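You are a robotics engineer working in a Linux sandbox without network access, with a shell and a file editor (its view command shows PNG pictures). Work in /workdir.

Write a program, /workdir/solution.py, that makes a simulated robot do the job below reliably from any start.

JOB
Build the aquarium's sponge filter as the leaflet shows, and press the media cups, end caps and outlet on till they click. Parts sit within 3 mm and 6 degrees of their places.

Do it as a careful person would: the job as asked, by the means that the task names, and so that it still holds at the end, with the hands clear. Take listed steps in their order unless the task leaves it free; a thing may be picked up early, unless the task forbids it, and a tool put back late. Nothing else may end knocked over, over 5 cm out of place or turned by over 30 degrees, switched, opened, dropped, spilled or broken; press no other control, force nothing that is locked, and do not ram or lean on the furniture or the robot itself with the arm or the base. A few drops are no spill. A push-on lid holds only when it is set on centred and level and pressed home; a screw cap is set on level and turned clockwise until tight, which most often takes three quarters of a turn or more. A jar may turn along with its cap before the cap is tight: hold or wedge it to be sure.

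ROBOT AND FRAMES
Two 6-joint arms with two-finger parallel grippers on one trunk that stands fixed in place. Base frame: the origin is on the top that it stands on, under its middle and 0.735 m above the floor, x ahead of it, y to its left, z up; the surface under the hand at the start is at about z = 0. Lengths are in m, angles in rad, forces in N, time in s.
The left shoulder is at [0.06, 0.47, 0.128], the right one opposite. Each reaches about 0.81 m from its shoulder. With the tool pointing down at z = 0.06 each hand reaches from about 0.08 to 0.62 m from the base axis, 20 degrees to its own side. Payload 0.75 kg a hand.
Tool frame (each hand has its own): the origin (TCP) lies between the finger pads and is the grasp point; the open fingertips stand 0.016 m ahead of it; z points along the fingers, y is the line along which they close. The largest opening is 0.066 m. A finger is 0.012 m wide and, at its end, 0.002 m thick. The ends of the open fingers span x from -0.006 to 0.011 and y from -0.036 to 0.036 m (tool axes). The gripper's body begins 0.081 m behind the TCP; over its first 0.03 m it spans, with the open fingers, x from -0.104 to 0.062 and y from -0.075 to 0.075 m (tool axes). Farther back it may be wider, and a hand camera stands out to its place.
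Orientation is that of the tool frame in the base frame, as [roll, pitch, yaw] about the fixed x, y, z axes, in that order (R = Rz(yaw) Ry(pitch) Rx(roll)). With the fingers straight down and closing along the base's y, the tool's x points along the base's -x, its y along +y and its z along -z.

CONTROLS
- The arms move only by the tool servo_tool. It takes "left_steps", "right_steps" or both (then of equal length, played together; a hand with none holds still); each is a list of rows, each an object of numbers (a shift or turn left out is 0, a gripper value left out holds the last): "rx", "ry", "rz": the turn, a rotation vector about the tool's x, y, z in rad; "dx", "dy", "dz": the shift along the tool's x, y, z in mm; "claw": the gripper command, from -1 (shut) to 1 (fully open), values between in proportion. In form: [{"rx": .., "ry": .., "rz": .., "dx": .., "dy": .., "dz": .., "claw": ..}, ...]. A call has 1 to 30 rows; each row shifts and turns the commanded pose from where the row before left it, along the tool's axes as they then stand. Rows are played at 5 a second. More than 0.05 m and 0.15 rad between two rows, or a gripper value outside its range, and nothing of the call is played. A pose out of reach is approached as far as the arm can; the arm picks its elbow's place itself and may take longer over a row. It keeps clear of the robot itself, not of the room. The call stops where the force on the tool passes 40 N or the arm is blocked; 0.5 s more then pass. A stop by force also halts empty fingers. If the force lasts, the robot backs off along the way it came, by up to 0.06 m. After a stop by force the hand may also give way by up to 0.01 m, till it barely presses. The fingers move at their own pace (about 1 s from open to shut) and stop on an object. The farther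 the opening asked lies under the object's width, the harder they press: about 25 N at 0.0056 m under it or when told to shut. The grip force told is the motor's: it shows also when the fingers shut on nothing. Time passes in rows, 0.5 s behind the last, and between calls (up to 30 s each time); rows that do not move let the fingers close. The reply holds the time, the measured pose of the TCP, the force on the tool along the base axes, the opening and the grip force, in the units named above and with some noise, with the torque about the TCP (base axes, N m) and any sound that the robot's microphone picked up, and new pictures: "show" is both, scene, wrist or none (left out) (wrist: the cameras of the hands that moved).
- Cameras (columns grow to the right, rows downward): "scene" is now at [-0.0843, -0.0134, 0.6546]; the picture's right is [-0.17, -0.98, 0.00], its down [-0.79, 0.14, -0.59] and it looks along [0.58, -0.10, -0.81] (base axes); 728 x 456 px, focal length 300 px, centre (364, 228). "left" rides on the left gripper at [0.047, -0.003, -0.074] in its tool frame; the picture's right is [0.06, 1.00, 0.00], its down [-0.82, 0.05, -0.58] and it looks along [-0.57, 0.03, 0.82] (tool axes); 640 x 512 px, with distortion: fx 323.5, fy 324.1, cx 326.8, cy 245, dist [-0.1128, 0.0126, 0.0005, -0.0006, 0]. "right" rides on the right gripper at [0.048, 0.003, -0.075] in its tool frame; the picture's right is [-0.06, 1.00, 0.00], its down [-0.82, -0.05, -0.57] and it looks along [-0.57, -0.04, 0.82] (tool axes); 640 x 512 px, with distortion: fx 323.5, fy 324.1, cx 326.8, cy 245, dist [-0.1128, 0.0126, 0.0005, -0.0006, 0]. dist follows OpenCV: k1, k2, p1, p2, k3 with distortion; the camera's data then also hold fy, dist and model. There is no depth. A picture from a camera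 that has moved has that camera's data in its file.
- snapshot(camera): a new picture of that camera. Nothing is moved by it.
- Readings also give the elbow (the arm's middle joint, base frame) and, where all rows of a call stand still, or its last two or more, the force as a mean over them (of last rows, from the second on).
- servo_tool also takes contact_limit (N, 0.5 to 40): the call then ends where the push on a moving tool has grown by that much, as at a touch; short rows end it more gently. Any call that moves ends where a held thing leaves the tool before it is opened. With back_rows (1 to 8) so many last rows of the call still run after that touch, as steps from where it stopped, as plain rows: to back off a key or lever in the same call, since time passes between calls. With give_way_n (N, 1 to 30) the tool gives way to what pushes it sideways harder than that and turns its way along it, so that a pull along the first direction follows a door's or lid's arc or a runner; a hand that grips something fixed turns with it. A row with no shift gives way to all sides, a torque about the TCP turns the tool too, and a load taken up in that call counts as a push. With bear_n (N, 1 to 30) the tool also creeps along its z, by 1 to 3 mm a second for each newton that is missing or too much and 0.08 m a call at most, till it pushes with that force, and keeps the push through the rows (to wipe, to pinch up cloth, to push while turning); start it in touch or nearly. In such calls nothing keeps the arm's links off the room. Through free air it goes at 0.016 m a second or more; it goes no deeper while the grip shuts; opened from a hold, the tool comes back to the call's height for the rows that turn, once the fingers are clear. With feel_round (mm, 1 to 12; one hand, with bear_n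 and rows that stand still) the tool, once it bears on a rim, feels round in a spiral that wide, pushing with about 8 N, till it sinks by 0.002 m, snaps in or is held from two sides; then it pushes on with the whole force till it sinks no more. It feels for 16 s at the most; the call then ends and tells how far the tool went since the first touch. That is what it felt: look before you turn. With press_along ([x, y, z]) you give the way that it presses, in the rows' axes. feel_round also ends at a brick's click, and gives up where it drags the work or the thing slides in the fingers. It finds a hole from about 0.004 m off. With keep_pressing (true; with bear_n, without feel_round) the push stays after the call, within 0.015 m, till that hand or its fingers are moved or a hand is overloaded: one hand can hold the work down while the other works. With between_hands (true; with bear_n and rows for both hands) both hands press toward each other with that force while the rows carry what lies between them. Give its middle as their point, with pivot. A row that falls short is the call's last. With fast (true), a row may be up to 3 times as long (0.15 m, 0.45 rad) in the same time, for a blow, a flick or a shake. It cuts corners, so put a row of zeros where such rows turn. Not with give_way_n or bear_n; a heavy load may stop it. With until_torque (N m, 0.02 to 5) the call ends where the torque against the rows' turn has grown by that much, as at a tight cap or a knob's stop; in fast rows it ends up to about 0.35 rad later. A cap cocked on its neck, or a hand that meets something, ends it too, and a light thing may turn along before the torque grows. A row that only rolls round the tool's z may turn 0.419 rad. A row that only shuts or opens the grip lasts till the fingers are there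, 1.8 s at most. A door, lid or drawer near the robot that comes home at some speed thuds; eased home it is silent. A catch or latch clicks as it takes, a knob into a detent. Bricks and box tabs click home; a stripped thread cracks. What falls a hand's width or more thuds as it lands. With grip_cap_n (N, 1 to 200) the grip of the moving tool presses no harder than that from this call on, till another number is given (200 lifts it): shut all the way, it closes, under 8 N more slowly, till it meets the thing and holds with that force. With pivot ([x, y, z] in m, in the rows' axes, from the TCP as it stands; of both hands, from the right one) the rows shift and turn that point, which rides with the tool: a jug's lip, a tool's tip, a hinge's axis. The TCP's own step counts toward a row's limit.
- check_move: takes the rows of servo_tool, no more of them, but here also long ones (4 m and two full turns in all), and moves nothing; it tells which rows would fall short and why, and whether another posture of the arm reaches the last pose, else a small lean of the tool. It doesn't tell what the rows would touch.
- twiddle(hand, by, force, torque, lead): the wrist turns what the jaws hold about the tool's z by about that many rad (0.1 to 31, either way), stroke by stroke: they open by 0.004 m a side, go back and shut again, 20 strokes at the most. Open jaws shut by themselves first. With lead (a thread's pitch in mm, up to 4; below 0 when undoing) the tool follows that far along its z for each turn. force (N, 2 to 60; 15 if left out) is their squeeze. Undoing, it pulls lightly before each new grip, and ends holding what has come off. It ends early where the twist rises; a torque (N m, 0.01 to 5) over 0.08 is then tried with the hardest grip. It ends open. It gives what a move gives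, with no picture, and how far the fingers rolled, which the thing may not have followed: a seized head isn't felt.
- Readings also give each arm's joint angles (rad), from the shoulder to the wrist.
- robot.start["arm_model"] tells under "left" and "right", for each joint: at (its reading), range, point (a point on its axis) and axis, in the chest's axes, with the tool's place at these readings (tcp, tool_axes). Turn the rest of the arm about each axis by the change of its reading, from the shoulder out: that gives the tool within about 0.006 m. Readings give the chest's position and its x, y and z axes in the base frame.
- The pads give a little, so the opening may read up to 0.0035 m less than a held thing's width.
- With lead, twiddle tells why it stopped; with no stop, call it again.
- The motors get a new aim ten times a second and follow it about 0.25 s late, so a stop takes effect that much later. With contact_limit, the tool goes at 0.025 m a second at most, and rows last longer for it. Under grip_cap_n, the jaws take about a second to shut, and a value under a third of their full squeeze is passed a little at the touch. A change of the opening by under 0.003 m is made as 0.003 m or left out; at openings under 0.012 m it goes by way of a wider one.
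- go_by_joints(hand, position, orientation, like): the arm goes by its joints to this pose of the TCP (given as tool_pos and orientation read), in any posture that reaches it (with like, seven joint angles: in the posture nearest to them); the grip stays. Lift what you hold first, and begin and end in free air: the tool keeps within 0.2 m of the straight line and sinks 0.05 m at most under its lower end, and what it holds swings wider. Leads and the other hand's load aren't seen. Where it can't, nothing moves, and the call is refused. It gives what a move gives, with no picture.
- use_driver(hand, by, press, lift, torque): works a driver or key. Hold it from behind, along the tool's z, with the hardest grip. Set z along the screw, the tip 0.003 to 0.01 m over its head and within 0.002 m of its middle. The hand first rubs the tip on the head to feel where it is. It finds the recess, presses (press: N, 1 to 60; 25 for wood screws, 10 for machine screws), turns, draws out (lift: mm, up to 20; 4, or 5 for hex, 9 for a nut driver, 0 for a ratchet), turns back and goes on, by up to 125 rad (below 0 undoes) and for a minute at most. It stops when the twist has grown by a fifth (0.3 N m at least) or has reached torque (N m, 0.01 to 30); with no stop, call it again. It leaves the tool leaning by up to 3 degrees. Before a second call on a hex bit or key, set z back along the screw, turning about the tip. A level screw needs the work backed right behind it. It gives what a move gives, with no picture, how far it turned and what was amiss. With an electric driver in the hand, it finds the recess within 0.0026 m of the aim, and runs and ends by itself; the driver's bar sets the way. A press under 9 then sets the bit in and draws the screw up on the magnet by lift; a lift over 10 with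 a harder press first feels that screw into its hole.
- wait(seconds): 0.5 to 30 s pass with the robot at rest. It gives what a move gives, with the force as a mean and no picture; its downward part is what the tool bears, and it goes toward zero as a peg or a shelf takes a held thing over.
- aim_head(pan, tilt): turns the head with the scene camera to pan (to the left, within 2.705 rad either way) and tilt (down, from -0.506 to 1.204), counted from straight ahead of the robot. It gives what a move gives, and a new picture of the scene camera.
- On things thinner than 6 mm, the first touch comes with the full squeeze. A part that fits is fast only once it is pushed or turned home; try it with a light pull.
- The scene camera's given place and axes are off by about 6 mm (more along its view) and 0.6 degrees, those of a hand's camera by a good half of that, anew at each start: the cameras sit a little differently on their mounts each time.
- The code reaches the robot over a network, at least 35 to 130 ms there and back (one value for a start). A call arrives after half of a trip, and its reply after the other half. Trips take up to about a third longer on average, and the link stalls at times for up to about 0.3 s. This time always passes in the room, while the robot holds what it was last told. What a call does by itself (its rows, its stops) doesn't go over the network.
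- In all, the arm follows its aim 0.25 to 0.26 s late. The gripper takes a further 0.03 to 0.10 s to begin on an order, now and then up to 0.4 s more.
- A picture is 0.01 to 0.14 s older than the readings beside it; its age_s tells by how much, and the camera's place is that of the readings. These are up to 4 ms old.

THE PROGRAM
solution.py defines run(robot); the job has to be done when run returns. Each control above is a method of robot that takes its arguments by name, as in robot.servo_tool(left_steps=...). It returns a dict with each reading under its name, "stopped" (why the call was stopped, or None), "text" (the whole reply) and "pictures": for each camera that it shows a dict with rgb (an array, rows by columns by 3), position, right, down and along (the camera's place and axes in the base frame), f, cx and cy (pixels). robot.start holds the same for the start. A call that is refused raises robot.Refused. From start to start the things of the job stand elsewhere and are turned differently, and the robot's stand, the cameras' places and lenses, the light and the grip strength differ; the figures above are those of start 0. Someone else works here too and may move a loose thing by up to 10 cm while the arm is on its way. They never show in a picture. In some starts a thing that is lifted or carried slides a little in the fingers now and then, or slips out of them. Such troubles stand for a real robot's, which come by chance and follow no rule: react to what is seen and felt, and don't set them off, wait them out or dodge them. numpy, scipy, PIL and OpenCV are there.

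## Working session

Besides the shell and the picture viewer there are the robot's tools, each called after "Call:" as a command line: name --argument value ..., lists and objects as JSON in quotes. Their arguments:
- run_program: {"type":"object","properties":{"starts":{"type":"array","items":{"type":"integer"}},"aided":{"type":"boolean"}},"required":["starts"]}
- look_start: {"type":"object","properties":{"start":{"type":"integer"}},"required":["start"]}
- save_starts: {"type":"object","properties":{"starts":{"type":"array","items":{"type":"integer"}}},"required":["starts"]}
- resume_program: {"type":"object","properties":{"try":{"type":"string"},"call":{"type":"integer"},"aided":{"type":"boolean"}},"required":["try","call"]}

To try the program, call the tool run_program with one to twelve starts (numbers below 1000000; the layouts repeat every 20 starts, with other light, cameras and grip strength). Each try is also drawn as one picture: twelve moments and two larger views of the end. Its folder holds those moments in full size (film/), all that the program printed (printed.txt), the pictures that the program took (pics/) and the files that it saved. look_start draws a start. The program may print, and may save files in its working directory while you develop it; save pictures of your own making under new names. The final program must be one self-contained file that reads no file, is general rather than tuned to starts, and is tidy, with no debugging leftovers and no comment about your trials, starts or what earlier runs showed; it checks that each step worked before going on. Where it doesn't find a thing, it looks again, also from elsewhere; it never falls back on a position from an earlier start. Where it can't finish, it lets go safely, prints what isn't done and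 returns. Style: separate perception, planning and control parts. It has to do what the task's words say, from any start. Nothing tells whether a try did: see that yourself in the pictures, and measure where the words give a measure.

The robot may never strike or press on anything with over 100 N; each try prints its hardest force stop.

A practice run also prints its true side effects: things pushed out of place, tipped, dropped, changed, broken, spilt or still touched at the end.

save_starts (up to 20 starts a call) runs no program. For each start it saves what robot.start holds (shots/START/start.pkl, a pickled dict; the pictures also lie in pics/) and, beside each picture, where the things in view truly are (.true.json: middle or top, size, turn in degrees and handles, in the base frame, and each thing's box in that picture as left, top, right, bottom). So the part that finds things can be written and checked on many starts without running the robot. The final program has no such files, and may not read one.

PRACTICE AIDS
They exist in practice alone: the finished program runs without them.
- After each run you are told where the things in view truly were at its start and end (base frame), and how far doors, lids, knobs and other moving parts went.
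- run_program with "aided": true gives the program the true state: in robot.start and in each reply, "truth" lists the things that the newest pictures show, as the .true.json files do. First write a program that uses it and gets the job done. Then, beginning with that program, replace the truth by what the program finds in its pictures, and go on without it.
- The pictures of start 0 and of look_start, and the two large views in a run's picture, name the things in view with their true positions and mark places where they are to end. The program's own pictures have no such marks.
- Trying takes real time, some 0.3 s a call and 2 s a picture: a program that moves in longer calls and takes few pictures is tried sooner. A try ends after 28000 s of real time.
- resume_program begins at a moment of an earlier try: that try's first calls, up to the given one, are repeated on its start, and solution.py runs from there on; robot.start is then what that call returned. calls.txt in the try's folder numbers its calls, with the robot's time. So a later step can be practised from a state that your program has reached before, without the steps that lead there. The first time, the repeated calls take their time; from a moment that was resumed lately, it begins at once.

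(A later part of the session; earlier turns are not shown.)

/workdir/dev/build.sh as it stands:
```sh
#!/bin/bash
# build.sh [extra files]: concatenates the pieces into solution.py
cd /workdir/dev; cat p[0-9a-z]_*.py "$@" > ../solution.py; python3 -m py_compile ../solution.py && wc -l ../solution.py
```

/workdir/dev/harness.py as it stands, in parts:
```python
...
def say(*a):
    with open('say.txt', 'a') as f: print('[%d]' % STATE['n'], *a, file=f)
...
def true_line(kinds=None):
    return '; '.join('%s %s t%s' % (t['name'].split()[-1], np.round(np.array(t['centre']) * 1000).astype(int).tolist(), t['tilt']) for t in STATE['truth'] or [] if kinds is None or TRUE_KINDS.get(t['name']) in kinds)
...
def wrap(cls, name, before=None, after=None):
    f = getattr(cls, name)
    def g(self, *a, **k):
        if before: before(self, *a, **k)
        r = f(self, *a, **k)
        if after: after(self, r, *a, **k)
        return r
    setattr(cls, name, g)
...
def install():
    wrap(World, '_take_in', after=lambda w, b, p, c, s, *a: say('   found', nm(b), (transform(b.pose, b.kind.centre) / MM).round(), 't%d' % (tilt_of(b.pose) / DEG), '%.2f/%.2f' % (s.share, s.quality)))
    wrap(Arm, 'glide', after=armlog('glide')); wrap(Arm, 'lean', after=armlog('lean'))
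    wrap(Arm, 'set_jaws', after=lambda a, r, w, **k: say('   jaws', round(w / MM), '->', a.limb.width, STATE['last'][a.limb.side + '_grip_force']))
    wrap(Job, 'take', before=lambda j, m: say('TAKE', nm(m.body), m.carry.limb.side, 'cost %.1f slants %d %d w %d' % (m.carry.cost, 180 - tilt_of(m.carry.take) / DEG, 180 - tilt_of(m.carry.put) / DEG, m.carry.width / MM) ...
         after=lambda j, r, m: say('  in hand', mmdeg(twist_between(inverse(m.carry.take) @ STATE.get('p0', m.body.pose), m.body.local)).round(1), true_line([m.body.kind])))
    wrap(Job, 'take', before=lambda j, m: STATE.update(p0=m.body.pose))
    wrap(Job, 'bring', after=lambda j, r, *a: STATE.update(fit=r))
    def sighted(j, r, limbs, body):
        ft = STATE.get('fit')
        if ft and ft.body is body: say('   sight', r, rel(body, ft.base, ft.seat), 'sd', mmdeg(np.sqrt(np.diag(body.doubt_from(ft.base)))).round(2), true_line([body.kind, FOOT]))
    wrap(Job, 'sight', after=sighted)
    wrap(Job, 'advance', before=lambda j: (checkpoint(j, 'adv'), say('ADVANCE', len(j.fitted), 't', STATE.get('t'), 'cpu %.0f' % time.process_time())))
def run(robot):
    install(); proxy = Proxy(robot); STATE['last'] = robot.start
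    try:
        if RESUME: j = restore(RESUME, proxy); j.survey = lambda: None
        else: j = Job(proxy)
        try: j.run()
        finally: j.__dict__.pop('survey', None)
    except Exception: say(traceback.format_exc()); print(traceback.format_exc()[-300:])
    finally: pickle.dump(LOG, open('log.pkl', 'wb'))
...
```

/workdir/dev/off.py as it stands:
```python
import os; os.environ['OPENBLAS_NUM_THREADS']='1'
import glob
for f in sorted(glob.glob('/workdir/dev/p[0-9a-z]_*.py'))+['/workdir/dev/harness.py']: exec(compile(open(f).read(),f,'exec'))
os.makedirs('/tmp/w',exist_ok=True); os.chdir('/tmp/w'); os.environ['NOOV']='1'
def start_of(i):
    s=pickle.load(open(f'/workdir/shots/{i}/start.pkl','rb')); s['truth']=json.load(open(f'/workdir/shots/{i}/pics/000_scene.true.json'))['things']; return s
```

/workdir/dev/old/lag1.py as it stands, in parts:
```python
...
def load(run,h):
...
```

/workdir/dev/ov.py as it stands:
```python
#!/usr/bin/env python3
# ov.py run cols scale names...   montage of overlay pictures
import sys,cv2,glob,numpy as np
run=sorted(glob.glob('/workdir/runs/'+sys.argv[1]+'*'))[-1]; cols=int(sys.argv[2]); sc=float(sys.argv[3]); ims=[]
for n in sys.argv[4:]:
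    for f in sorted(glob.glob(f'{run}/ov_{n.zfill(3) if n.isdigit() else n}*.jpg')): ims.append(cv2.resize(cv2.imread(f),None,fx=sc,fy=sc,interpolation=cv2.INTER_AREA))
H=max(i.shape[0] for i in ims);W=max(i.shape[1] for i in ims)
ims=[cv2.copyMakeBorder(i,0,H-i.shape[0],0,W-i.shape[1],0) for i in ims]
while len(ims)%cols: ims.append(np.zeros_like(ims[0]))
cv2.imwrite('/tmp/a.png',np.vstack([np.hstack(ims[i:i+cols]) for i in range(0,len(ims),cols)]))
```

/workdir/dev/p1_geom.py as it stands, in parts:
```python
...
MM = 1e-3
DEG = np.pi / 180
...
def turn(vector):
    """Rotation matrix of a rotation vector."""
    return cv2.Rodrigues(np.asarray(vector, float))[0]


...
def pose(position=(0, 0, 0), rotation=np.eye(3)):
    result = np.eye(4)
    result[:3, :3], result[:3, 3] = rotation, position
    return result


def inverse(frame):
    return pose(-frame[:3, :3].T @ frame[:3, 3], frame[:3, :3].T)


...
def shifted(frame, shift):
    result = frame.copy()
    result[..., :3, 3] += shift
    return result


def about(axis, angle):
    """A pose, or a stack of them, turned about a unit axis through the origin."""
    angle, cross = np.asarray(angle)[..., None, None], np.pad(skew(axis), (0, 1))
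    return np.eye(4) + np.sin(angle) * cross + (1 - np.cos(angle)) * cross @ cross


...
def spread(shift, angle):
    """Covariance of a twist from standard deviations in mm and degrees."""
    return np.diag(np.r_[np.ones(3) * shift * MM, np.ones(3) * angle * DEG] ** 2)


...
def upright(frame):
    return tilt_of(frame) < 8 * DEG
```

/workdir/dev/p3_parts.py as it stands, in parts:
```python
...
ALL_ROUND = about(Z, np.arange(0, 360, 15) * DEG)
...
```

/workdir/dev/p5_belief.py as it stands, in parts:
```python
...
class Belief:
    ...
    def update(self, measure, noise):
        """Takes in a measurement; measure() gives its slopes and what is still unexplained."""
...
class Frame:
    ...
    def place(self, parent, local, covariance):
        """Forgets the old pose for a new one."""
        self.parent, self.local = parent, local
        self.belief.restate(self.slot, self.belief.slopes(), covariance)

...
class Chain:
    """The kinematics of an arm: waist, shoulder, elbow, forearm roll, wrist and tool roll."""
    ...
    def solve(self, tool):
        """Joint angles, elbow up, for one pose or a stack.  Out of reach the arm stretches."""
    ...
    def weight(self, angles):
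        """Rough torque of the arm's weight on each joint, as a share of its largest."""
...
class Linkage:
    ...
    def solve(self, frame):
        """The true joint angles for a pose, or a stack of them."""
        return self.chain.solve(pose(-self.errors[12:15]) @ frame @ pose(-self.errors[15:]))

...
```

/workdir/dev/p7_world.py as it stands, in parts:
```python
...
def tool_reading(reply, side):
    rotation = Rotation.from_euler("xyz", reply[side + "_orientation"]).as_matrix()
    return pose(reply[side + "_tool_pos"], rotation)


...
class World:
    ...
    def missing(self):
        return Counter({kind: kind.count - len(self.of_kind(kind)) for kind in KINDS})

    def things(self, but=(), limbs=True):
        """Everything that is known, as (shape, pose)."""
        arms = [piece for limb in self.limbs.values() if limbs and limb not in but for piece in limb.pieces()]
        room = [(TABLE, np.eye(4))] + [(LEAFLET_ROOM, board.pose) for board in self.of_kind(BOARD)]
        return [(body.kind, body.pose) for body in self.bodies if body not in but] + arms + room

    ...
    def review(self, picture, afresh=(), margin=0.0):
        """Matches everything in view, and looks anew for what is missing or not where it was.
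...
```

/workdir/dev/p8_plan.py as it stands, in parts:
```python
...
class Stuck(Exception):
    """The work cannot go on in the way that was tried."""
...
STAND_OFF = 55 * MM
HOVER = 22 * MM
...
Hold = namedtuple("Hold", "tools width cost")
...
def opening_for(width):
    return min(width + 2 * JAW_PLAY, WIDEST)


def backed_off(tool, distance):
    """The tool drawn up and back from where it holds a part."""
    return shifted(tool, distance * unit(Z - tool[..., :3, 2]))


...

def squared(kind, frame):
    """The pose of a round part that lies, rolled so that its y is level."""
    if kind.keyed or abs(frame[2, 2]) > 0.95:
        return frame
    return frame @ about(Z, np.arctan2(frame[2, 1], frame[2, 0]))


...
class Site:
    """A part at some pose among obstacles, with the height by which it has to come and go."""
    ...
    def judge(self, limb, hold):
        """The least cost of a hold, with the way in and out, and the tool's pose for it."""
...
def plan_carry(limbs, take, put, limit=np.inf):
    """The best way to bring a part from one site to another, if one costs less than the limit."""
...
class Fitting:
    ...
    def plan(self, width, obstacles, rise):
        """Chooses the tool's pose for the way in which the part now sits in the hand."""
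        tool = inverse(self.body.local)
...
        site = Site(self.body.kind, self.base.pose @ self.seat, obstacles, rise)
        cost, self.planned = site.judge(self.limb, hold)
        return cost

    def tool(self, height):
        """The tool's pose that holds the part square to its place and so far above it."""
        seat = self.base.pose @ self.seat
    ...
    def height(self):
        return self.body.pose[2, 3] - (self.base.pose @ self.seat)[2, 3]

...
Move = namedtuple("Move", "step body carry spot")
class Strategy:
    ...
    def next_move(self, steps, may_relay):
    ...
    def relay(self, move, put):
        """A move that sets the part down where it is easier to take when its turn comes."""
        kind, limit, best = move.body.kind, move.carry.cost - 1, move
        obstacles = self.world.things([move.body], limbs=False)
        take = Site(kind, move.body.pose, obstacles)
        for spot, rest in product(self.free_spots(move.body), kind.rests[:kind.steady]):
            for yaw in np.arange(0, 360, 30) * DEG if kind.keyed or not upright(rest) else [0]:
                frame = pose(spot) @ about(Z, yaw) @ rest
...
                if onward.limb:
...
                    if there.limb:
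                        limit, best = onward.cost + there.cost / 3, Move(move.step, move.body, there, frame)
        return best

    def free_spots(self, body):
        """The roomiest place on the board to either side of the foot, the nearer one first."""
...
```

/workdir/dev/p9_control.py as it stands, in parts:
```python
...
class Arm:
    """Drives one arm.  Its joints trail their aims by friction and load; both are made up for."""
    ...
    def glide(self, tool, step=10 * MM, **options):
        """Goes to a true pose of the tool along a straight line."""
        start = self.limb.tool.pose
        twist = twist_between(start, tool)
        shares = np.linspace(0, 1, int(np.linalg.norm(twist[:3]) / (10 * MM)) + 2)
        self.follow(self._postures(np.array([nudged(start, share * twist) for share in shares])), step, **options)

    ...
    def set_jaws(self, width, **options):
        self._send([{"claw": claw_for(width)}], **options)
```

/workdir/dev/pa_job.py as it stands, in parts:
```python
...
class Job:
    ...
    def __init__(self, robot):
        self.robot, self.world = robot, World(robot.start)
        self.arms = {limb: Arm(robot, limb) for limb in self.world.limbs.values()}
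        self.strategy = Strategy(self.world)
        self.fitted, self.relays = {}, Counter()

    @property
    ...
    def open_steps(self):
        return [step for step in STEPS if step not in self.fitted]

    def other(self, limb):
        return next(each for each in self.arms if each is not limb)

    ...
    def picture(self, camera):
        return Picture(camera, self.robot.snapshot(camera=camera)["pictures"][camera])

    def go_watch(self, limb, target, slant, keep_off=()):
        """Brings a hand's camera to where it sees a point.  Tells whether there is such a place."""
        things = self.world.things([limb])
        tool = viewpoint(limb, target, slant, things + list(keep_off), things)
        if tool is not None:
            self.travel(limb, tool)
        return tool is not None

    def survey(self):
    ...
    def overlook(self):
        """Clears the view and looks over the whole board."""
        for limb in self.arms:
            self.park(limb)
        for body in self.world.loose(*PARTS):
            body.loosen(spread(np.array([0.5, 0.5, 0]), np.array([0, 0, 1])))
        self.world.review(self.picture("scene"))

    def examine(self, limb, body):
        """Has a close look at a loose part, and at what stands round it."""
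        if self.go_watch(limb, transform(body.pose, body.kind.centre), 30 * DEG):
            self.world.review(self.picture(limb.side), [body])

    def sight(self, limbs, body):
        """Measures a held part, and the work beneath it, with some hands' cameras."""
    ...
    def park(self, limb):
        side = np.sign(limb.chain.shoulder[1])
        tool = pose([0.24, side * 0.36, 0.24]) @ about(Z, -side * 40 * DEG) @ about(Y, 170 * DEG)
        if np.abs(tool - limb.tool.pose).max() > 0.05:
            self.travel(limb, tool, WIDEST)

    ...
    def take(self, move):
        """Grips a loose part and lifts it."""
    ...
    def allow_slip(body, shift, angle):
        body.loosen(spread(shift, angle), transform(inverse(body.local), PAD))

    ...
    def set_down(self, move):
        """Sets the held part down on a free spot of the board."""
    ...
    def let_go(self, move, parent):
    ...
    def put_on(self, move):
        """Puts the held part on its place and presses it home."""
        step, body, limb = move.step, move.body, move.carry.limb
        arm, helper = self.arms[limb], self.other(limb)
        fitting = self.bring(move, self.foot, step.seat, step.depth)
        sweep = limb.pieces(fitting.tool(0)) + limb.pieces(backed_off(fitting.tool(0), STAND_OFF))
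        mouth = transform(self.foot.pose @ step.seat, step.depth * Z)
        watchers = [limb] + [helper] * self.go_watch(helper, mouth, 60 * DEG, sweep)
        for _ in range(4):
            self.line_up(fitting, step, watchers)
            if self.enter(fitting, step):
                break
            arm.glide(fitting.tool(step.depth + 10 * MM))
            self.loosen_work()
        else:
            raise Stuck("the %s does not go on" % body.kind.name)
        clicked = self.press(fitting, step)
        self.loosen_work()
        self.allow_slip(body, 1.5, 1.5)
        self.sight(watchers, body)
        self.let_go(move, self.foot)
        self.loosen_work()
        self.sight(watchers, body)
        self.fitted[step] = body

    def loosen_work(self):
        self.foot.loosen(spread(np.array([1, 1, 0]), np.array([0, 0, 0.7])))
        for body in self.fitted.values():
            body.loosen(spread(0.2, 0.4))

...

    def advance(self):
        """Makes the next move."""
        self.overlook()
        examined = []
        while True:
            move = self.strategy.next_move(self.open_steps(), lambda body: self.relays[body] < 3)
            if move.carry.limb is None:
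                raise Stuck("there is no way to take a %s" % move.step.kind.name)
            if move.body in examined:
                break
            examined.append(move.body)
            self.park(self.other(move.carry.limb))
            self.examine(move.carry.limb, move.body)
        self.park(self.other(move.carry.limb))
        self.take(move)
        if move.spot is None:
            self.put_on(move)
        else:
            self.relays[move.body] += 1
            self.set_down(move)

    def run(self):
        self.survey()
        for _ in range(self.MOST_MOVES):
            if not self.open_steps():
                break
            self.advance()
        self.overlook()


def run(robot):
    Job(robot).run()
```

```bash
cd /workdir/dev; python3 - <<'E'
s=open('pa_job.py').read()
old=s[s.index('    def advance(self):'):s.index('def run(robot):')]
s=s.replace(old,'''    def advance(self):
        """Makes the next move."""
        self.overlook()
        if self.world.missing()[self.open_steps()[0].kind] or self.dropped:
            self.search()
        examined = []
        while True:
            move = self.strategy.next_move(self.open_steps(), lambda body: self.relays[body] < 3)
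            if move.carry.limb is None:
                raise Stuck("there is no way to take a %s" % move.step.kind.name)
            if move.body in examined:
                break
            examined.append(move.body)
            self.park(self.other(move.carry.limb))
            self.examine(move.carry.limb, move.body)
        self.park(self.other(move.carry.limb))
        self.move = move
        self.take(move)
        if move.spot is None:
            self.put_on(move)
        else:
            self.relays[move.body] += 1
            self.set_down(move)
        self.move = None

    def search(self):
        """Looks closely over the board, and beyond it, till nothing is missing."""
        self.dropped = False
        for x, y in product((0.38, 0.25, 0.5), (0.08, -0.08, 0.3, -0.3)):
            if not +self.world.missing():
                return
            limb = self.world.limbs["left" if y > 0 else "right"]
            self.park(self.other(limb))
            if self.go_watch(limb, np.array([x, y, 0.07]), 25 * DEG):
                self.world.review(self.picture(limb.side), margin=0.15)

    def recover(self):
        """After a mishap: frees the hand and takes it out of the way."""
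        move, self.move = self.move, None
        if move is None:
            return
        body, limb = move.body, move.carry.limb
        arm = self.arms[limb]
        if body.parent is limb.tool and limb.width > move.carry.width - 5 * MM:
            arm.glide(shifted(limb.tool.pose, (move.step.depth + HOVER) * Z))
            self.set_down(self.strategy.aside(move))
            return
        if body.parent is limb.tool:
            self.world.bodies.remove(body)
            self.dropped = True
        arm.set_jaws(opening_for(move.carry.width))
        arm.glide(backed_off(limb.tool.pose, STAND_OFF))

    def run(self):
        self.survey()
        for _ in range(self.MOST_MOVES):
            if not self.open_steps():
                break
            try:
                self.advance()
            except Stuck as trouble:
                print(trouble)
                self.recover()
        self.overlook()


''')
s=s.replace("        self.fitted, self.relays = {}, Counter()\n","        self.fitted, self.relays, self.move, self.dropped = {}, Counter(), None, False\n")
s=s.replace('''        self.loosen_work()
        self.allow_slip(body, 1.5, 1.5)
        self.sight(watchers, body)
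        self.let_go(move, self.foot)
        self.loosen_work()
''','''        self.let_go(move, self.foot)
        self.loosen_work()
        body.place(self.foot, step.seat, spread(np.array([0.4, 0.4, 4]), 1.5))
''')
open('pa_job.py','w').write(s)
s=open('p8_plan.py').read()
s=s.replace('''        for spot, rest in product(self.free_spots(move.body), kind.rests[:kind.steady]):
            for yaw in np.arange(0, 360, 30) * DEG if kind.keyed or not upright(rest) else [0]:
                frame = pose(spot) @ about(Z, yaw) @ rest
                onward = plan_carry(self.limbs, Site(kind, frame, put.obstacles), put, limit)
                if onward.limb:
                    there = plan_carry(self.limbs, take, Site(kind, frame, obstacles), 3 * (limit - onward.cost))
                    if there.limb:
                        limit, best = onward.cost + there.cost / 3, Move(move.step, move.body, there, frame)
        return best
''','''        for frame in self.resting_places(move.body):
            onward = plan_carry(self.limbs, Site(kind, frame, put.obstacles), put, limit)
            if onward.limb:
                there = plan_carry(self.limbs, take, Site(kind, frame, obstacles), 3 * (limit - onward.cost))
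                if there.limb:
                    limit, best = onward.cost + there.cost / 3, Move(move.step, move.body, there, frame)
        return best

    def aside(self, move):
        """A move that gets rid of the held part, leaving it upright if it can."""
        body, options = move.body, []
        obstacles = self.world.things([body], limbs=False)
        for frame in self.resting_places(body):
            cost, tool = Site(body.kind, frame, obstacles).judge(move.carry.limb, hold_on(body, move.carry.width))
            options.append((cost + 3 * (not upright(frame)), tool, frame))
        cost, tool, frame = min(options, key=lambda option: option[0])
        if cost == np.inf:
            raise Stuck("there is no place to set the %s down" % body.kind.name)
        return move._replace(carry=move.carry._replace(put=tool), spot=frame)

    def resting_places(self, body):
        kind = body.kind
        return [pose(spot) @ about(Z, yaw) @ rest
                for spot, rest in product(self.free_spots(body), kind.rests[:kind.steady])
                for yaw in (np.arange(0, 360, 30) * DEG if kind.keyed or not upright(rest) else [0])]
''')
s=s.replace('''        tool = inverse(self.body.local)
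        hold = Hold(tool[None] if self.body.kind.keyed else ALL_ROUND @ tool, width, 0)
        site = Site(self.body.kind, self.base.pose @ self.seat, obstacles, rise)
        cost, self.planned = site.judge(self.limb, hold)
        return cost
''','''        site = Site(self.body.kind, self.base.pose @ self.seat, obstacles, rise)
        cost, tool = site.judge(self.limb, hold_on(self.body, width))
        if cost < np.inf:
            self.planned = tool
        return cost
''')
s=s.replace('''def squared(''','''def hold_on(body, width):
    """The hold that a hand has on a part."""
    tool = inverse(body.local)
    if body.kind.keyed:
        return Hold(tool[None], width, 0)
    return Hold(ALL_ROUND @ about(Z, np.arctan2(tool[0, 1], tool[1, 1])) @ tool, width, 0)


def squared(''')
open('p8_plan.py','w').write(s)
s=open('harness.py').read()
s=s.replace("    wrap(Job, 'bring',","    wrap(Job, 'recover', before=lambda j: say('RECOVER', sys.exc_info()[1], true_line([j.move.body.kind]) if j.move else ''))\n    wrap(Job, 'bring',")
s=s.replace("if ft and ft.body is body: say(","if ft and ft.body is body and (ft.height() < .1): say(")
s=s.replace("    wrap(Job, 'take', before=lambda j, m: STATE.update(p0=m.body.pose))","    wrap(Job, 'take', before=lambda j, m: STATE.update(p0=m.body.pose, fit=None))")
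open('harness.py','w').write(s)
E
./build.sh harness.py
```

```text
1933 ../solution.py
```

Call:
run_program --starts '[11]' --aided true

```text
start 11: the program ran to its end; ended at 311 s after 168 calls; force stops 0; side effects: filter cup0 is still touched; picture: runs/012_start11/film.png
truly, at the start (base frame, m): strainer middle [0.33, 0.115, 0.052], turned 103.0 degrees; filter sponge middle [0.31, 0.312, 0.039], turned 135.0 degrees; strainer middle [0.273, -0.088, 0.052], turned -66.0 degrees; filter sponge middle [0.324, -0.341, 0.039], turned -105.0 degrees; lift tube middle [0.469, 0.055, 0.089], turned -90.0 degrees; media cup middle [0.34, 0.178, 0.032], turned -101.0 degrees; end cap middle [0.313, 0.24, 0.018], turned -54.0 degrees; media cup middle [0.475, -0.098, 0.032], turned 42.0 degrees; end cap middle [0.409, -0.342, 0.018], turned 5.0 degrees; outlet middle [0.457, -0.186, 0.021], turned -14.0 degrees; weighted filter foot middle [0.34, -0.015, 0.026], turned -90.0 degrees; work board middle [0.362, -0.015, 0.012], turned -90.0 degrees; leaflet middle [0.659, -0.055, 0.133], turned -91.0 degrees
truly, at the end (base frame, m): strainer middle [0.33, 0.115, 0.052], turned 102.0 degrees; filter sponge middle [0.31, 0.312, 0.039], turned 135.0 degrees; strainer middle [0.273, -0.088, 0.052], turned -66.0 degrees; filter sponge middle [0.324, -0.341, 0.039], turned -105.0 degrees; lift tube middle [0.47, 0.055, 0.089], turned -90.0 degrees; media cup middle [0.335, 0.071, 0.087], turned -119.0 degrees; end cap middle [0.313, 0.24, 0.018], turned -54.0 degrees; media cup middle [0.269, -0.216, 0.032], turned 174.0 degrees; end cap middle [0.409, -0.342, 0.018], turned 5.0 degrees; outlet middle [0.457, -0.186, 0.021], turned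 -14.0 degrees; weighted filter foot middle [0.34, -0.015, 0.026], turned -90.0 degrees; work board middle [0.362, -0.015, 0.012], turned -90.0 degrees; leaflet middle [0.659, -0.055, 0.133], turned -91.0 degrees
the media cup does not go on
the media cup does not go on
^^^^^^^^^^^^^^^^^
  File "solution.py", line 1647, in travel
    corners = route(limb, limb.linkage.solve(tool), self.world.things([limb] + held), load)
  File "solution.py", line 1325, in route
    raise Stuck("no free way for the %s arm" % limb.side)
<run_path>.Stuck: no free way for the left arm
```

```bash
cd /workdir; grep -v '\] *found' runs/012_start11/say.txt | sed -n 1,110p | cut -c1-230
```

```text
[0]   see left 
[0]   see right !cup:0.19/101/3.6 !stra:0.41/45/0.9
[3]   see scene !boar:0.95/388/7.8
[5]   see left !cup:0.15/103/3.5
[7]   see left 
[10]   see right 
[12]   see right 
[13] ADVANCE 0 t 40.5 cpu 13
[14]   see scene !boar:0.95/389/9.2
[16]   see left 
[19]   see right !foot:0.26/19/3.4 !cup:0.04/143/1.2
[19] TAKE cup right cost 0.2 slants 29 29 w 50  cup [340, 178, 32] t0; cup [465, -36, 32] t0
[21]   see right !foot:0.47/100/6.6
[23]   see right 
[28]   see right 
[33]    jaws 0 -> 0.0485 33.1
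[35]   see right cup:0.80/175/0.5
[35]   in hand [ 1.4 -0.2  1.  -0.2  0.1 -1.1] cup [340, 178, 32] t0; cup [465, -36, 63] t0
[39]   see right cup:0.72/141/0.4
[40]   see left !foot:0.43/308/5.8 cup:0.91/149/1.5
[40]    sight True [-4.4  1.3 30.8  0.4  0.1  0. ] sd [0.38 0.51 0.56 0.23 0.25 1.1 ] cup [340, 178, 32] t0; cup [334, 70, 87] t0; foot [340, -15, 26] t0
[41]      glide  [ 0.9 -0.6 20.7  0.1  0.   0. ] F [-0.9, -1.1, 4.0] w 0.0485
[42]   see right cup:0.77/139/0.1
[43]   see left !foot:0.22/281/2.2 cup:0.92/132/2.2
[43]    sight True [ 0.7 -0.7 20.2  0.2  0.1  0. ] sd [0.33 0.46 0.45 0.22 0.25 0.91] cup [340, 178, 32] t0; cup [339, 68, 77] t0; foot [340, -15, 26] t0
[44]      glide  [ 0.7  0.2 15.1 -0.1  0.   0. ] F [1.1, 0.7, 3.8] w 0.0485
[45]      glide  [ 0.4 -1.  12.2 -0.1  0.1  0. ] F [4.4, 9.4, 0.3] w 0.0485
[46]      glide  [ 0.5  0.  14.8  0.  -0.   0. ] F [-0.8, -1.3, -2.4] w 0.0485
[47]      glide  [ 1.2  1.9  9.1 -0.4 -0.6  0. ] F [-1.6, -4.0, 6.0] w 0.0485
[48]      lean 4 [ 0.8  1.3  9.  -0.3 -0.4  0. ] F [2.3, 5.1, 8.6] w 0.0485
[49]      glide  [ 0.8 -0.3 16.2  0.1  0.5  0. ] F [0.8, 2.9, -7.2] w 0.0485
[50]   see right foot:0.74/147/5.9 cup:0.79/130/0.8
[51]   see left !foot:0.26/273/6.1 cup:0.75/129/2.6
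[51]    sight True [-2.5 -3.3 17.9  1.4  2.6  0. ] sd [0.28 0.6  0.37 0.22 0.26 1.14] cup [340, 178, 32] t0; cup [339, 68, 73] t3; foot [339, -15, 26] t0
[52]      glide  [-0.8  0.9 21.8  0.  -0.4  0. ] F [7.8, 15.7, -1.5] w 0.0485
[53]   see right cup:0.76/127/0.8
[54]   see left !foot:0.28/281/6.8 cup:0.91/140/2.5
[54]    sight True [-1.1  0.8 22.   0.  -0.6  0. ] sd [0.26 0.46 0.32 0.22 0.25 0.99] cup [340, 178, 32] t0; cup [340, 71, 77] t1; foot [339, -15, 26] t0
[55]      glide  [ 0.4  0.6 17.8 -0.3 -0.3  0. ] F [-4.8, -7.1, -0.7] w 0.0485
[56]      glide  [ 0.9 -1.8 15.3 -0.1  0.2  0. ] F [-6.5, -11.8, -1.2] w 0.0485
[57]      glide  [-0.6  1.2 15.4 -0.2 -0.1  0. ] F [-6.1, -11.4, -0.9] w 0.0485
[58]      glide  [-0.7  0.1 13.2  0.1 -0.2  0. ] F [1.2, 3.2, 0.0] w 0.0485
[59]      glide  [-0.6  0.3 15.   0.2 -0.1  0. ] F [-4.6, -6.0, -3.5] w 0.0485
[60]      glide  [ 0.9  2.8 10.8 -0.3 -0.8  0. ] F [1.5, 4.3, 8.5] w 0.0485
[61]      lean 4 [ 0.1  1.  10.5 -0.3 -0.1  0. ] F [-0.4, 0.0, 5.7] w 0.0485
[62]      glide  [ 0.1  0.7 17.5 -0.   0.2  0. ] F [2.0, 2.0, -7.4] w 0.0485
[63]   see right cup:0.78/134/1.6
[64]   see left !foot:0.31/262/7.6 cup:0.81/153/1.5
[64]    sight True [-1.4 -2.4 18.2  1.9  4.1  0. ] sd [0.27 0.52 0.29 0.21 0.25 1.13] cup [340, 178, 32] t0; cup [340, 70, 72] t4; foot [339, -15, 26] t0
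[65]      glide  [-0.5 -1.  19.2  0.1  0.3  0. ] F [8.2, 13.6, -2.7] w 0.0485
[66]   see right cup:0.76/136/0.7
[67]   see left !foot:0.32/271/8.3 cup:0.87/126/1.5
[67]    sight True [-0.7 -1.1 19.1  0.2  0.4  0. ] sd [0.25 0.45 0.27 0.22 0.25 0.93] cup [340, 178, 32] t0; cup [340, 70, 73] t0; foot [339, -15, 26] t0
[68]      glide  [-0.2  1.2 18.  -0.3 -0.5  0. ] F [0.3, 0.5, 4.3] w 0.0485
[69]      glide  [ 0.3  1.5 16.1  0.  -0.3  0. ] F [-4.3, -7.0, 0.8] w 0.0485
[70]      glide  [-0.4  0.  12.5  0.1 -0.2  0. ] F [3.8, 8.6, -0.6] w 0.0485
[71]      glide  [-0.6  1.5 14.2 -0.  -0.4  0. ] F [-2.0, -2.6, -4.8] w 0.0485
[72]      glide  [ 0.8 -0.3 13.8 -0.1  0.   0. ] F [0.9, 0.7, -3.3] w 0.0485
[73]      glide  [ 1.7  0.9 11.7 -0.6 -0.5  0. ] F [0.8, 1.4, 8.9] w 0.0485
[74]      lean 4 [ 0.5 -1.  11.3 -0.4  0.1  0. ] F [-0.3, 1.0, 7.6] w 0.0485
[75]      glide  [ 0.1 -1.8 17.8  0.   0.5  0. ] F [1.0, 3.7, -7.5] w 0.0485
[76]   see right cup:0.79/135/1.0
[77]   see left !foot:0.26/272/6.8 cup:0.75/124/1.9
[77]    sight True [-1.1 -2.4 17.8  1.3  3.1  0. ] sd [0.27 0.54 0.26 0.22 0.26 1.3 ] cup [340, 178, 32] t0; cup [341, 69, 72] t3; foot [339, -15, 26] t0
[78]      glide  [-1.4 -1.4 17.4  0.4  0.6  0. ] F [7.5, 14.9, -2.7] w 0.0485
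[79]      glide  [ 0.1 -0.4 20.5 -0.2  0.1  0. ] F [5.0, 8.2, -3.7] w 0.0485
[80]   see right cup:0.79/138/0.4
[81]   see left !foot:0.23/276/5.5 cup:0.93/127/1.8
[81]    sight True [ 0.2  0.4 20.2 -0.2  0.2  0. ] sd [0.25 0.43 0.24 0.22 0.25 1.04] cup [340, 178, 32] t0; cup [341, 70, 74] t0; foot [339, -15, 26] t0
[82]      glide  [ 0.5  1.2 17.8 -0.4 -0.5  0. ] F [-0.3, 0.8, 3.8] w 0.0485
[83]      glide  [-1.1  1.5 15.3  0.1 -0.4  0. ] F [-4.0, -8.9, -0.4] w 0.0485
[84]      glide  [-1.1  0.6 14.4  0.2 -0.1  0. ] F [-3.0, -3.1, 0.0] w 0.0485
[85]      glide  [ 1.6 -0.1 15.  -0.4  0.   0. ] F [-0.1, -0.2, -0.1] w 0.0485
[86]      glide  [-1.3  0.6 14.3  0.2 -0.1  0. ] F [3.8, 7.6, 0.0] w 0.0485
[87]      glide  [ 0.3  2.8 11.9 -0.4 -0.8  0. ] F [-0.9, -0.7, 7.7] w 0.0485
[88]      lean 4 [-0.6  1.1 11.4 -0.2 -0.   0. ] F [-1.6, -0.8, 6.0] w 0.0485
[89]      glide  [ 0.   0.5 18.8  0.1  0.2  0. ] F [0.1, 2.4, -8.5] w 0.0485
[89] RECOVER the media cup does not go on cup [340, 178, 32] t0; cup [340, 69, 73] t3
[90]      glide  [ 0.8 -0.2 53.3 -0.2  0.1  0. ] F [1.1, 2.7, -6.8] w 0.0485
[93]   see right 
[94]      glide  [ 0.7 -0.6  4.5 -0.1 -0.1  0. ] F [-7.5, -4.0, 0.8] w 0.0485
[95]      glide  [ 2.   0.3  0.1 -0.1 -0.5  0. ] F [2.3, 1.3, 11.6] w 0.0485
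[96]      lean 0 [ 2.1  0.4  0.2 -0.1 -0.5  0. ] F [1.2, 1.2, 0.5] w 0.0485
[97]    jaws 63 -> 0.0635 0.1
[98] ADVANCE 0 t 191.9 cpu 45
[103]   see scene !boar:0.96/397/9.0
[105]   see left !foot:0.33/85/1.9
[105] TAKE cup left cost 0.2 slants 19 19 w 50  cup [340, 178, 32] t0; cup [269, -216, 32] t0
[107]   see left !foot:0.42/102/1.0
[108]   see left !foot:0.41/103/1.1
[111]   see left !foot:0.31/84/0.5
[116]    jaws 0 -> 0.0488 32.4
[118]   see left !foot:0.47/58/1.0 cup:0.80/170/0.5
[118]   in hand [-1.3 -0.1 -0.7  0.1 -0.2 -0.6] cup [338, 178, 61] t1; cup [269, -216, 32] t0
[121]   see left cup:0.77/124/0.6
[122]   see right !foot:0.36/366/2.5 cup:0.76/151/1.6
[122]    sight True [-0.9  0.9 29.7 -0.2 -0.6  0. ] sd [0.33 0.8  0.54 0.25 0.26 1.13] cup [339, 67, 84] t0; cup [269, -216, 32] t0; foot [339, -15, 26] t0
[123]      glide  [ 0.4  0.4 19.  -0.1 -0.   0. ] F [1.1, -0.7, 3.8] w 0.0488
[124]   see left cup:0.76/124/0.7
[125]   see right !foot:0.38/345/3.5 cup:0.65/138/2.3
[125]    sight True [ 0.8  0.1 18.7 -0.5 -0.4  0. ] sd [0.26 0.73 0.41 0.24 0.25 0.94] cup [340, 67, 73] t0; cup [269, -216, 32] t0; foot [339, -15, 26] t0
[126]      glide  [ 0.7 -1.2 12.4 -0.2  0.3  0. ] F [0.6, -1.5, 3.2] w 0.0488
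[127]      glide  [-0.1 -1.2 13.8  0.1  0.2  0. ] F [0.0, -1.1, -5.9] w 0.0488
[128]      glide  [ 0.6  0.7 12.7 -0.  -0.1  0. ] F [7.3, -10.1, -1.5] w 0.0488
[129]      glide  [ 0.9  0.4 13.9 -0.  -0.1  0. ] F [-1.8, 2.1, -5.6] w 0.0488
[130]      glide  [-0.2 -0.3 13.1  0.1  0.2  0. ] F [5.9, -8.9, 0.4] w 0.0488
[131]      glide  [ 2.1 -2.8 11.6 -0.5  1.1  0. ] F [-2.5, 3.6, 14.1] w 0.0488
[132]      lean 4 [ 0.7 -0.5 10.7 -0.2  0.4  0. ] F [-0.1, 0.7, 9.4] w 0.0488
[133]      glide  [ 0.   0.  18.9  0.1  0.   0. ] F [1.5, -0.6, -7.9] w 0.0488
[134]   see left cup:0.75/127/2.0
```

```bash
cd /workdir/dev; grep 'found' ../runs/012_start11/say.txt | head -30; ./ov.py 012 2 0.66 3 14 16 19 21 40
```

```text
[0]    found boar [363. -15.   4.] t0 0.68/0.89
[0]    found foot [341. -14.  26.] t0 0.61/0.87
[0]    found spon [ 327. -339.   39.] t0 0.78/1.00
[0]    found spon [309. 313.  39.] t0 0.80/1.00
[0]    found cup [340. 180.  32.] t0 0.52/0.90
[0]    found bloc [ 401. -183.   16.] t0 0.70/0.92
[0]    found bloc [400. 158.  16.] t0 0.66/0.82
[0]    found cup [ 503. -103.   34.] t91 0.33/0.69
[0]    found tube [470.  57.  89.] t0 0.63/0.86
[0]    found stra [328. 116.  52.] t0 0.74/0.89
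[0]    found stra [273. -86.  52.] t0 0.67/0.93
[0]    found outl [ 458. -184.   21.] t89 0.74/1.00
[0]    found cap [313. 242.  18.] t0 0.51/1.00
[0]    found cap [ 411. -340.   18.] t0 0.45/1.00
[5]    found cup [476. -99.  32.] t0 0.58/0.90
[10]    found outl [ 459. -187.   20.] t87 0.72/0.72
[12]    found outl [ 458. -187.   21.] t88 0.76/0.79
[16]    found cup [340. 178.  32.] t0 0.68/0.75
[19]    found cup [466. -36.  32.] t0 0.47/0.85
[21]    found foot [338.   6.  26.] t0 0.62/0.68
[105]    found cup [340. 178.  32.] t0 0.68/0.75
```

View /tmp/a.png

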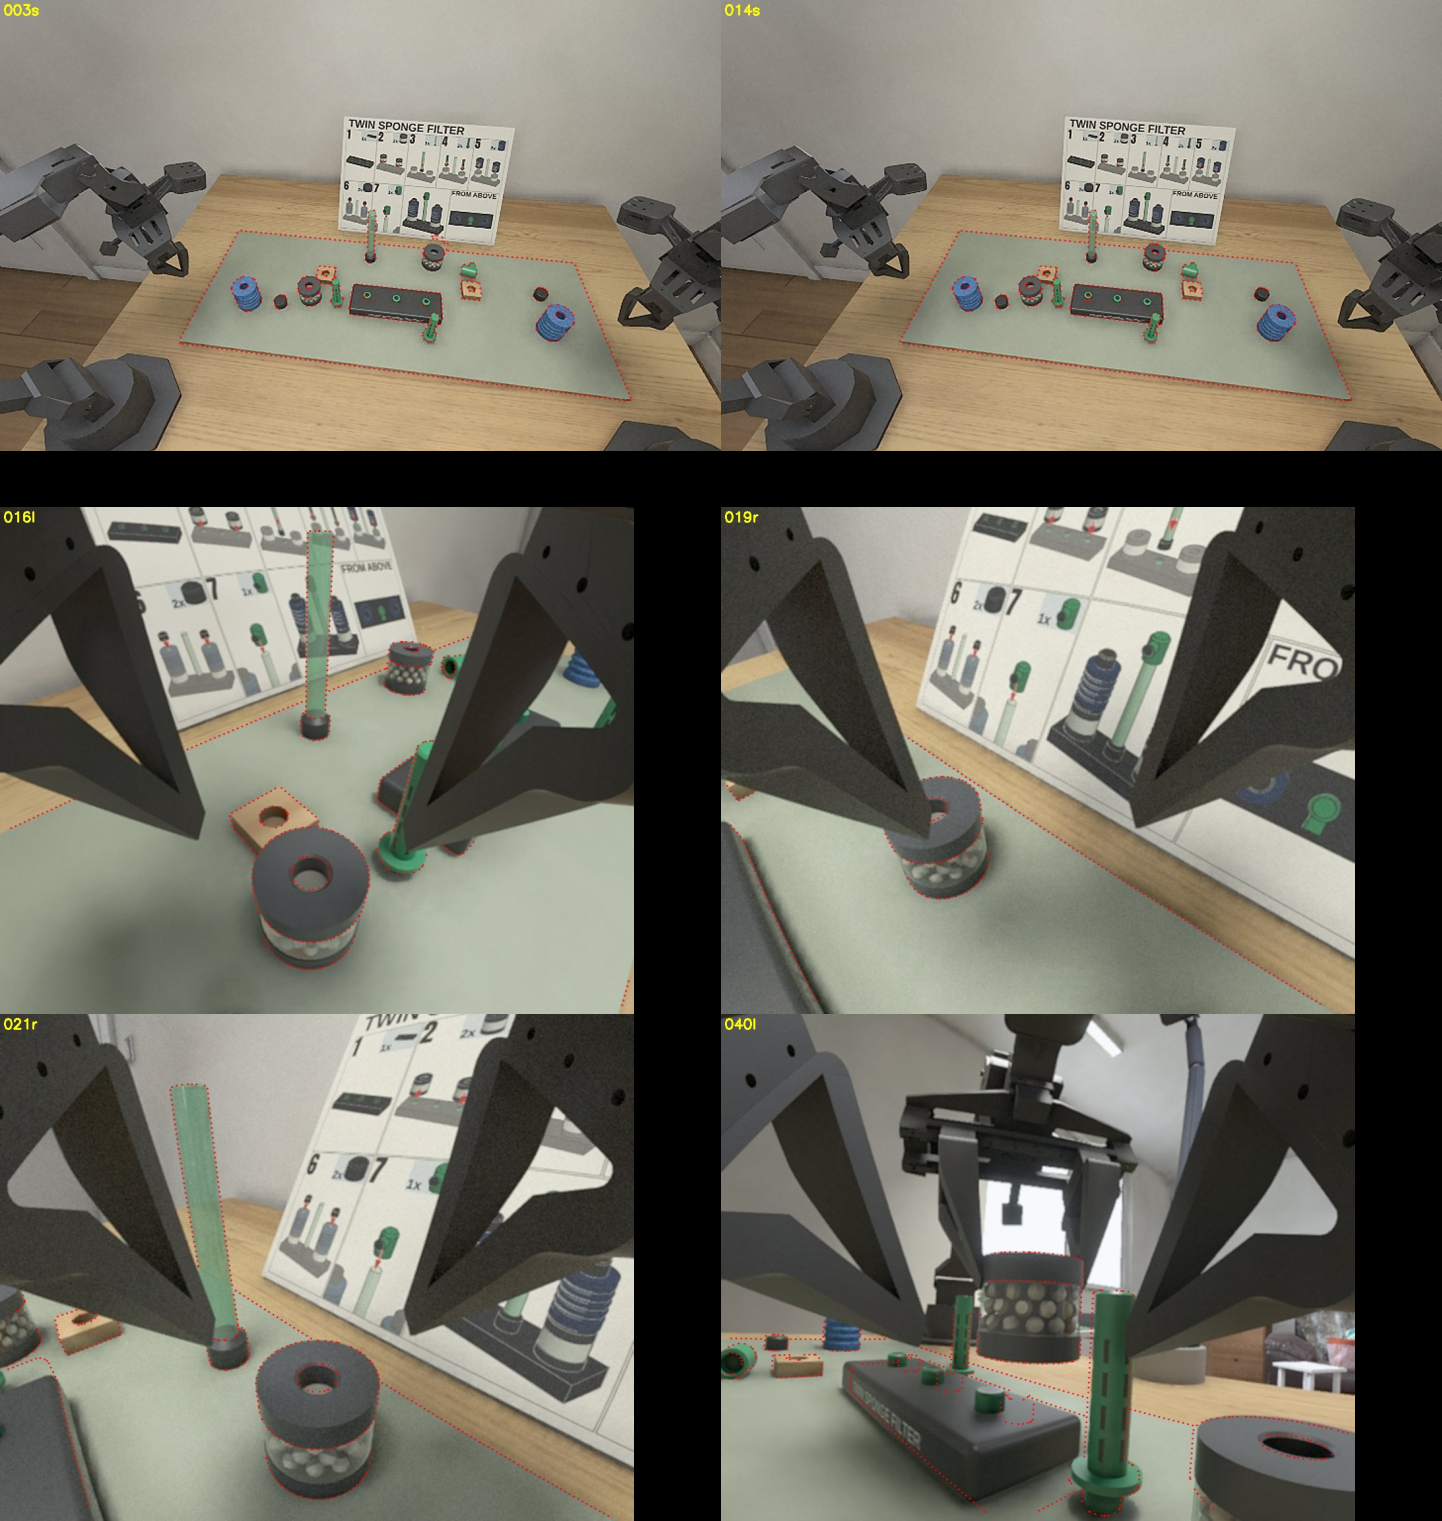

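```bash
cd /workdir/dev; cat > lagx.py <<'E'
exec(open('/workdir/dev/off.py').read())
def trace(run,side):
    L=pickle.load(open(glob.glob(f'/workdir/runs/{run}*/log.pkl')[0],'rb')); i=int(glob.glob(f'/workdir/runs/{run}*')[0].split('start')[1])%20
    s=start_of(i); ch=Chain(s['arm_model'][side],s['chest position']); C=None; out=[]
    for n,(name,k,o) in enumerate(L):
        if name!='servo_tool' or side+'_steps' not in k: continue
        R=tool_reading(o,side)
        if C is None: C=tool_reading(s,side)
        A=[ch.solve(C)]
        for r in k[side+'_steps']:
            C=C@pose(np.array([r.get(x,0) for x in('dx','dy','dz')])*MM,turn([r.get(x,0) for x in('rx','ry','rz')])); A.append(ch.solve(C))
        if o['stopped']: C=R; A.append(ch.solve(C))
        out.append((n+1,np.array(A),ch.solve(R),np.array(o[side+'_joint angles'])[[0,1,3,4,5,6]],ch))
    return out
if __name__=='__main__':
    T=trace(sys.argv[1],sys.argv[2]); a,b=int(sys.argv[3]),int(sys.argv[4])
    for p,t in zip(T,T[1:]):
        if a<=t[0]<=b: print(t[0],len(t[1])-1,'daim',((t[1][-1]-t[1][0])/DEG).round(2),'dq',((t[2]-p[2])/DEG).round(2),'lead',((t[1][-1]-t[2]-Arm.DROOP*t[4].weight(t[2]))/DEG).round(2))
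E
python3 lagx.py 012 right 21 46;python3 lagx.py 012 right 78 86; echo; python3 lagx.py 012 left 108 131
```

```text
22 4 daim [-0.34 -0.17 -1.07 -0.52  0.39  0.71] dq [-0.13 -0.12 -0.52  0.09  0.13 -0.04] lead [-0.03 -0.14  0.19 -0.55 -0.06  0.73]
24 12 daim [ 0.22  5.37  0.68  0.22 -4.61 -0.02] dq [ 0.14  3.61  0.32 -0.33 -4.63  0.84] lead [ 0.06  1.65  0.55 -0.   -0.04 -0.13]
25 4 daim [-0.13  0.33 -0.46  0.29  0.62 -0.61] dq [ 0.02  0.31 -0.05  0.43  0.25 -0.73] lead [-0.1   1.67  0.14 -0.14  0.33 -0.02]
26 3 daim [-0.07 -0.51  0.1  -0.41  0.32  0.45] dq [-0.02  0.02 -0.01 -0.59  0.68  0.68] lead [-0.15  1.13  0.24  0.05 -0.03 -0.25]
27 3 daim [-0.04 -0.1   0.03  0.44 -0.59 -0.56] dq [-0.02  0.02 -0.13  0.36 -0.03 -0.14] lead [-0.16  1.01  0.4   0.13 -0.59 -0.66]
29 8 daim [ 0.18  2.93 -0.15  0.1  -2.39 -0.73] dq [ 0.03  2.57 -0.17  0.19 -2.82 -1.45] lead [-0.    1.39  0.42  0.03 -0.15  0.06]
30 3 daim [-0.07 -1.43  0.16  0.01  0.61  0.71] dq [-0.02  0.05 -0.2   0.25  0.83  0.38] lead [-0.05 -0.09  0.77 -0.21 -0.38  0.38]
31 3 daim [ 0.03 -0.33  0.54 -0.29 -0.59  0.33] dq [ 0.   -0.12  0.26 -0.33 -0.41  0.5 ] lead [-0.03 -0.3   1.06 -0.18 -0.56  0.21]
32 3 daim [-0.   -0.19 -0.78  0.38  0.38 -0.48] dq [-0.05 -0.33 -0.14  0.29  0.1  -0.24] lead [ 0.02 -0.16  0.42 -0.09 -0.29 -0.02]
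33 1 daim [0. 0. 0. 0. 0. 0.] dq [ 0.05 -0.08  0.01  0.08 -0.04 -0.01] lead [-0.04 -0.09  0.41 -0.17 -0.24 -0.01]
34 6 daim [ 0.07 -2.35 -2.74 -0.46  4.76  0.84] dq [-0.03 -2.25 -2.19 -0.44  4.31  0.57] lead [ 0.07 -0.2  -0.13 -0.2   0.21  0.25]
36 11 daim [17.3   2.45 -6.09 -4.71  5.4  10.05] dq [17.22  0.85 -6.97 -4.79  5.85  9.9 ] lead [ 0.14  1.43  0.78 -0.12 -0.24  0.41]
41 6 daim [-0.63  0.66  1.56 -0.34 -2.22 -0.13] dq [-0.44  0.66  1.36 -0.34 -1.96  0.15] lead [-0.05  1.43  0.98 -0.13 -0.5   0.13]
44 4 daim [ 0.32  0.28  0.77  0.07 -1.18  0.02] dq [ 0.09  0.33  0.54 -0.15 -0.98  0.08] lead [ 0.17  1.38  1.21  0.09 -0.69  0.06]
45 3 daim [-0.15 -0.91  0.22  0.38 -0.18 -0.35] dq [-0.03 -0.04  0.62  0.02 -0.53 -0.13] lead [ 0.05  0.51  0.81  0.45 -0.34 -0.15]
46 3 daim [ 0.05  0.22 -1.07  0.14  0.57  0.03] dq [ 0.01  0.01 -0.48  0.07  0.42  0.16] lead [ 0.08  0.73  0.23  0.52 -0.19 -0.28]
78 6 daim [-0.12 -1.29  4.37 -0.1  -5.58  0.14] dq [-0.01 -1.12  3.22  0.08 -4.67  0.38] lead [-0.09 -0.29  1.    0.28 -0.87 -0.15]
79 3 daim [-0.06 -0.14 -0.23  0.1  -0.55 -0.45] dq [-0.   -0.25  0.08 -0.34 -0.46  0.08] lead [-0.15 -0.18  0.7   0.72 -0.96 -0.67]
82 4 daim [-0.07  1.7   0.93  0.64 -1.01 -0.45] dq [-0.06  0.06  0.7   0.43 -1.33 -0.33] lead [-0.16  1.46  0.93  0.94 -0.64 -0.79]
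83 3 daim [ 0.05  0.27 -0.67  0.16  0.6  -0.01] dq [ 0.01  0.23 -0.03  0.72  0.09 -0.41] lead [-0.12  1.51  0.29  0.38 -0.13 -0.39]
84 3 daim [-0.01 -0.35  0.15 -0.54  0.2   0.44] dq [-0.04  0.03  0.03  0.03  0.17 -0.19] lead [-0.09  1.13  0.41 -0.19 -0.11  0.24]
85 3 daim [ 0.06 -0.15 -0.14 -0.58 -0.14  0.52] dq [ 0.06  0.03 -0.13 -1.72  0.04  1.65] lead [-0.08  0.94  0.4   0.95 -0.28 -0.89]
86 3 daim [-0.08 -0.21  0.51  1.16 -0.06 -1.15] dq [-0.07 -0.04  0.17  1.89 -0.06 -1.9 ] lead [-0.1   0.78  0.73  0.22 -0.28 -0.15]

109 11 daim [ 0.32  5.77  2.09  0.82 -6.53 -0.54] dq [ 0.01  4.68  1.94  1.4  -6.27 -1.43] lead [-0.02  1.25  0.96  0.06 -0.44  0.36]
110 3 daim [ 0.04 -1.44 -1.   -0.59  0.52  0.83] dq [-0.07 -0.3  -0.04 -0.48  0.04  0.66] lead [ 0.1   0.11  0.   -0.05  0.05  0.54]
112 7 daim [ 0.15  3.97  1.78  0.44 -4.02 -0.44] dq [ 0.09  2.91  0.9   0.25 -3.32 -0.07] lead [ 0.16  1.19  0.87  0.14 -0.65  0.17]
113 4 daim [ 0.05 -1.44 -1.01 -0.09  0.02 -0.16] dq [-0.01 -0.35 -0.18 -0.03 -0.41  0.02] lead [ 0.22  0.1   0.05  0.09 -0.22 -0.01]
114 3 daim [ 0.08  0.55  0.45  0.07  0.49 -0.08] dq [ 0.09 -0.02  0.01 -0.26 -0.02  0.3 ] lead [ 0.2   0.67  0.49  0.41  0.28 -0.39]
115 3 daim [-0.1   0.14 -0.02  0.24  0.33 -0.42] dq [-0.04  0.02  0.01  0.39  0.33 -0.79] lead [ 0.14  0.78  0.45  0.26  0.28 -0.02]
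116 1 daim [0. 0. 0. 0. 0. 0.] dq [ 0.06 -0.01 -0.04 -0.26  0.31  0.44] lead [ 0.09  0.8   0.49  0.52 -0.02 -0.47]
117 6 daim [-0.08 -3.93 -3.04 -1.08  6.08  1.25] dq [ 0.   -3.07 -2.59 -0.99  6.13  1.23] lead [ 0.01 -0.08  0.06  0.43 -0.08 -0.44]
119 15 daim [ -7.19  13.92 -22.29  -5.5    9.68  14.99] dq [ -7.19  12.87 -23.52  -5.08  10.63  14.42] lead [ 0.02  1.18  1.33  0.01 -1.02  0.13]
123 5 daim [ 0.43  0.83  1.66 -0.81 -2.9   0.64] dq [ 0.26  0.66  1.85 -0.48 -3.13  0.49] lead [ 0.18  1.35  1.14 -0.31 -0.79  0.27]
126 4 daim [ 0.26  0.23  0.93 -0.9  -1.37  0.76] dq [ 0.2   0.36  0.97 -0.91 -1.81  0.78] lead [ 0.24  1.22  1.1  -0.31 -0.34  0.25]
127 3 daim [-0.15 -1.36 -1.06  0.26  0.7  -0.33] dq [ 0.04 -0.04 -0.29 -0.28  0.57  0.34] lead [ 0.05 -0.1   0.33  0.24 -0.22 -0.43]
128 3 daim [-0.06  0.03  0.83  0.3   0.07 -0.38] dq [ 0.03 -0.02  0.2   0.45 -0.03 -0.54] lead [-0.04 -0.06  0.97  0.09 -0.12 -0.26]
129 3 daim [-0.05  0.05 -0.76 -0.4   0.13  0.47] dq [ 0.02 -0.01 -0.24 -0.01  0.25  0.03] lead [-0.11  0.    0.44 -0.3  -0.25  0.18]
130 3 daim [-0.03  0.03  0.82 -0.09 -0.43  0.08] dq [-0.08 -0.05  0.28 -0.21 -0.38 -0.26] lead [-0.06  0.09  0.98 -0.18 -0.29  0.52]
131 8 daim [ 0.11  2.03  1.09  0.07 -1.97  0.48] dq [ 0.16  0.06  0.5  -0.46 -1.59  1.15] lead [-0.11  2.05  1.57  0.36 -0.67 -0.15]
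```

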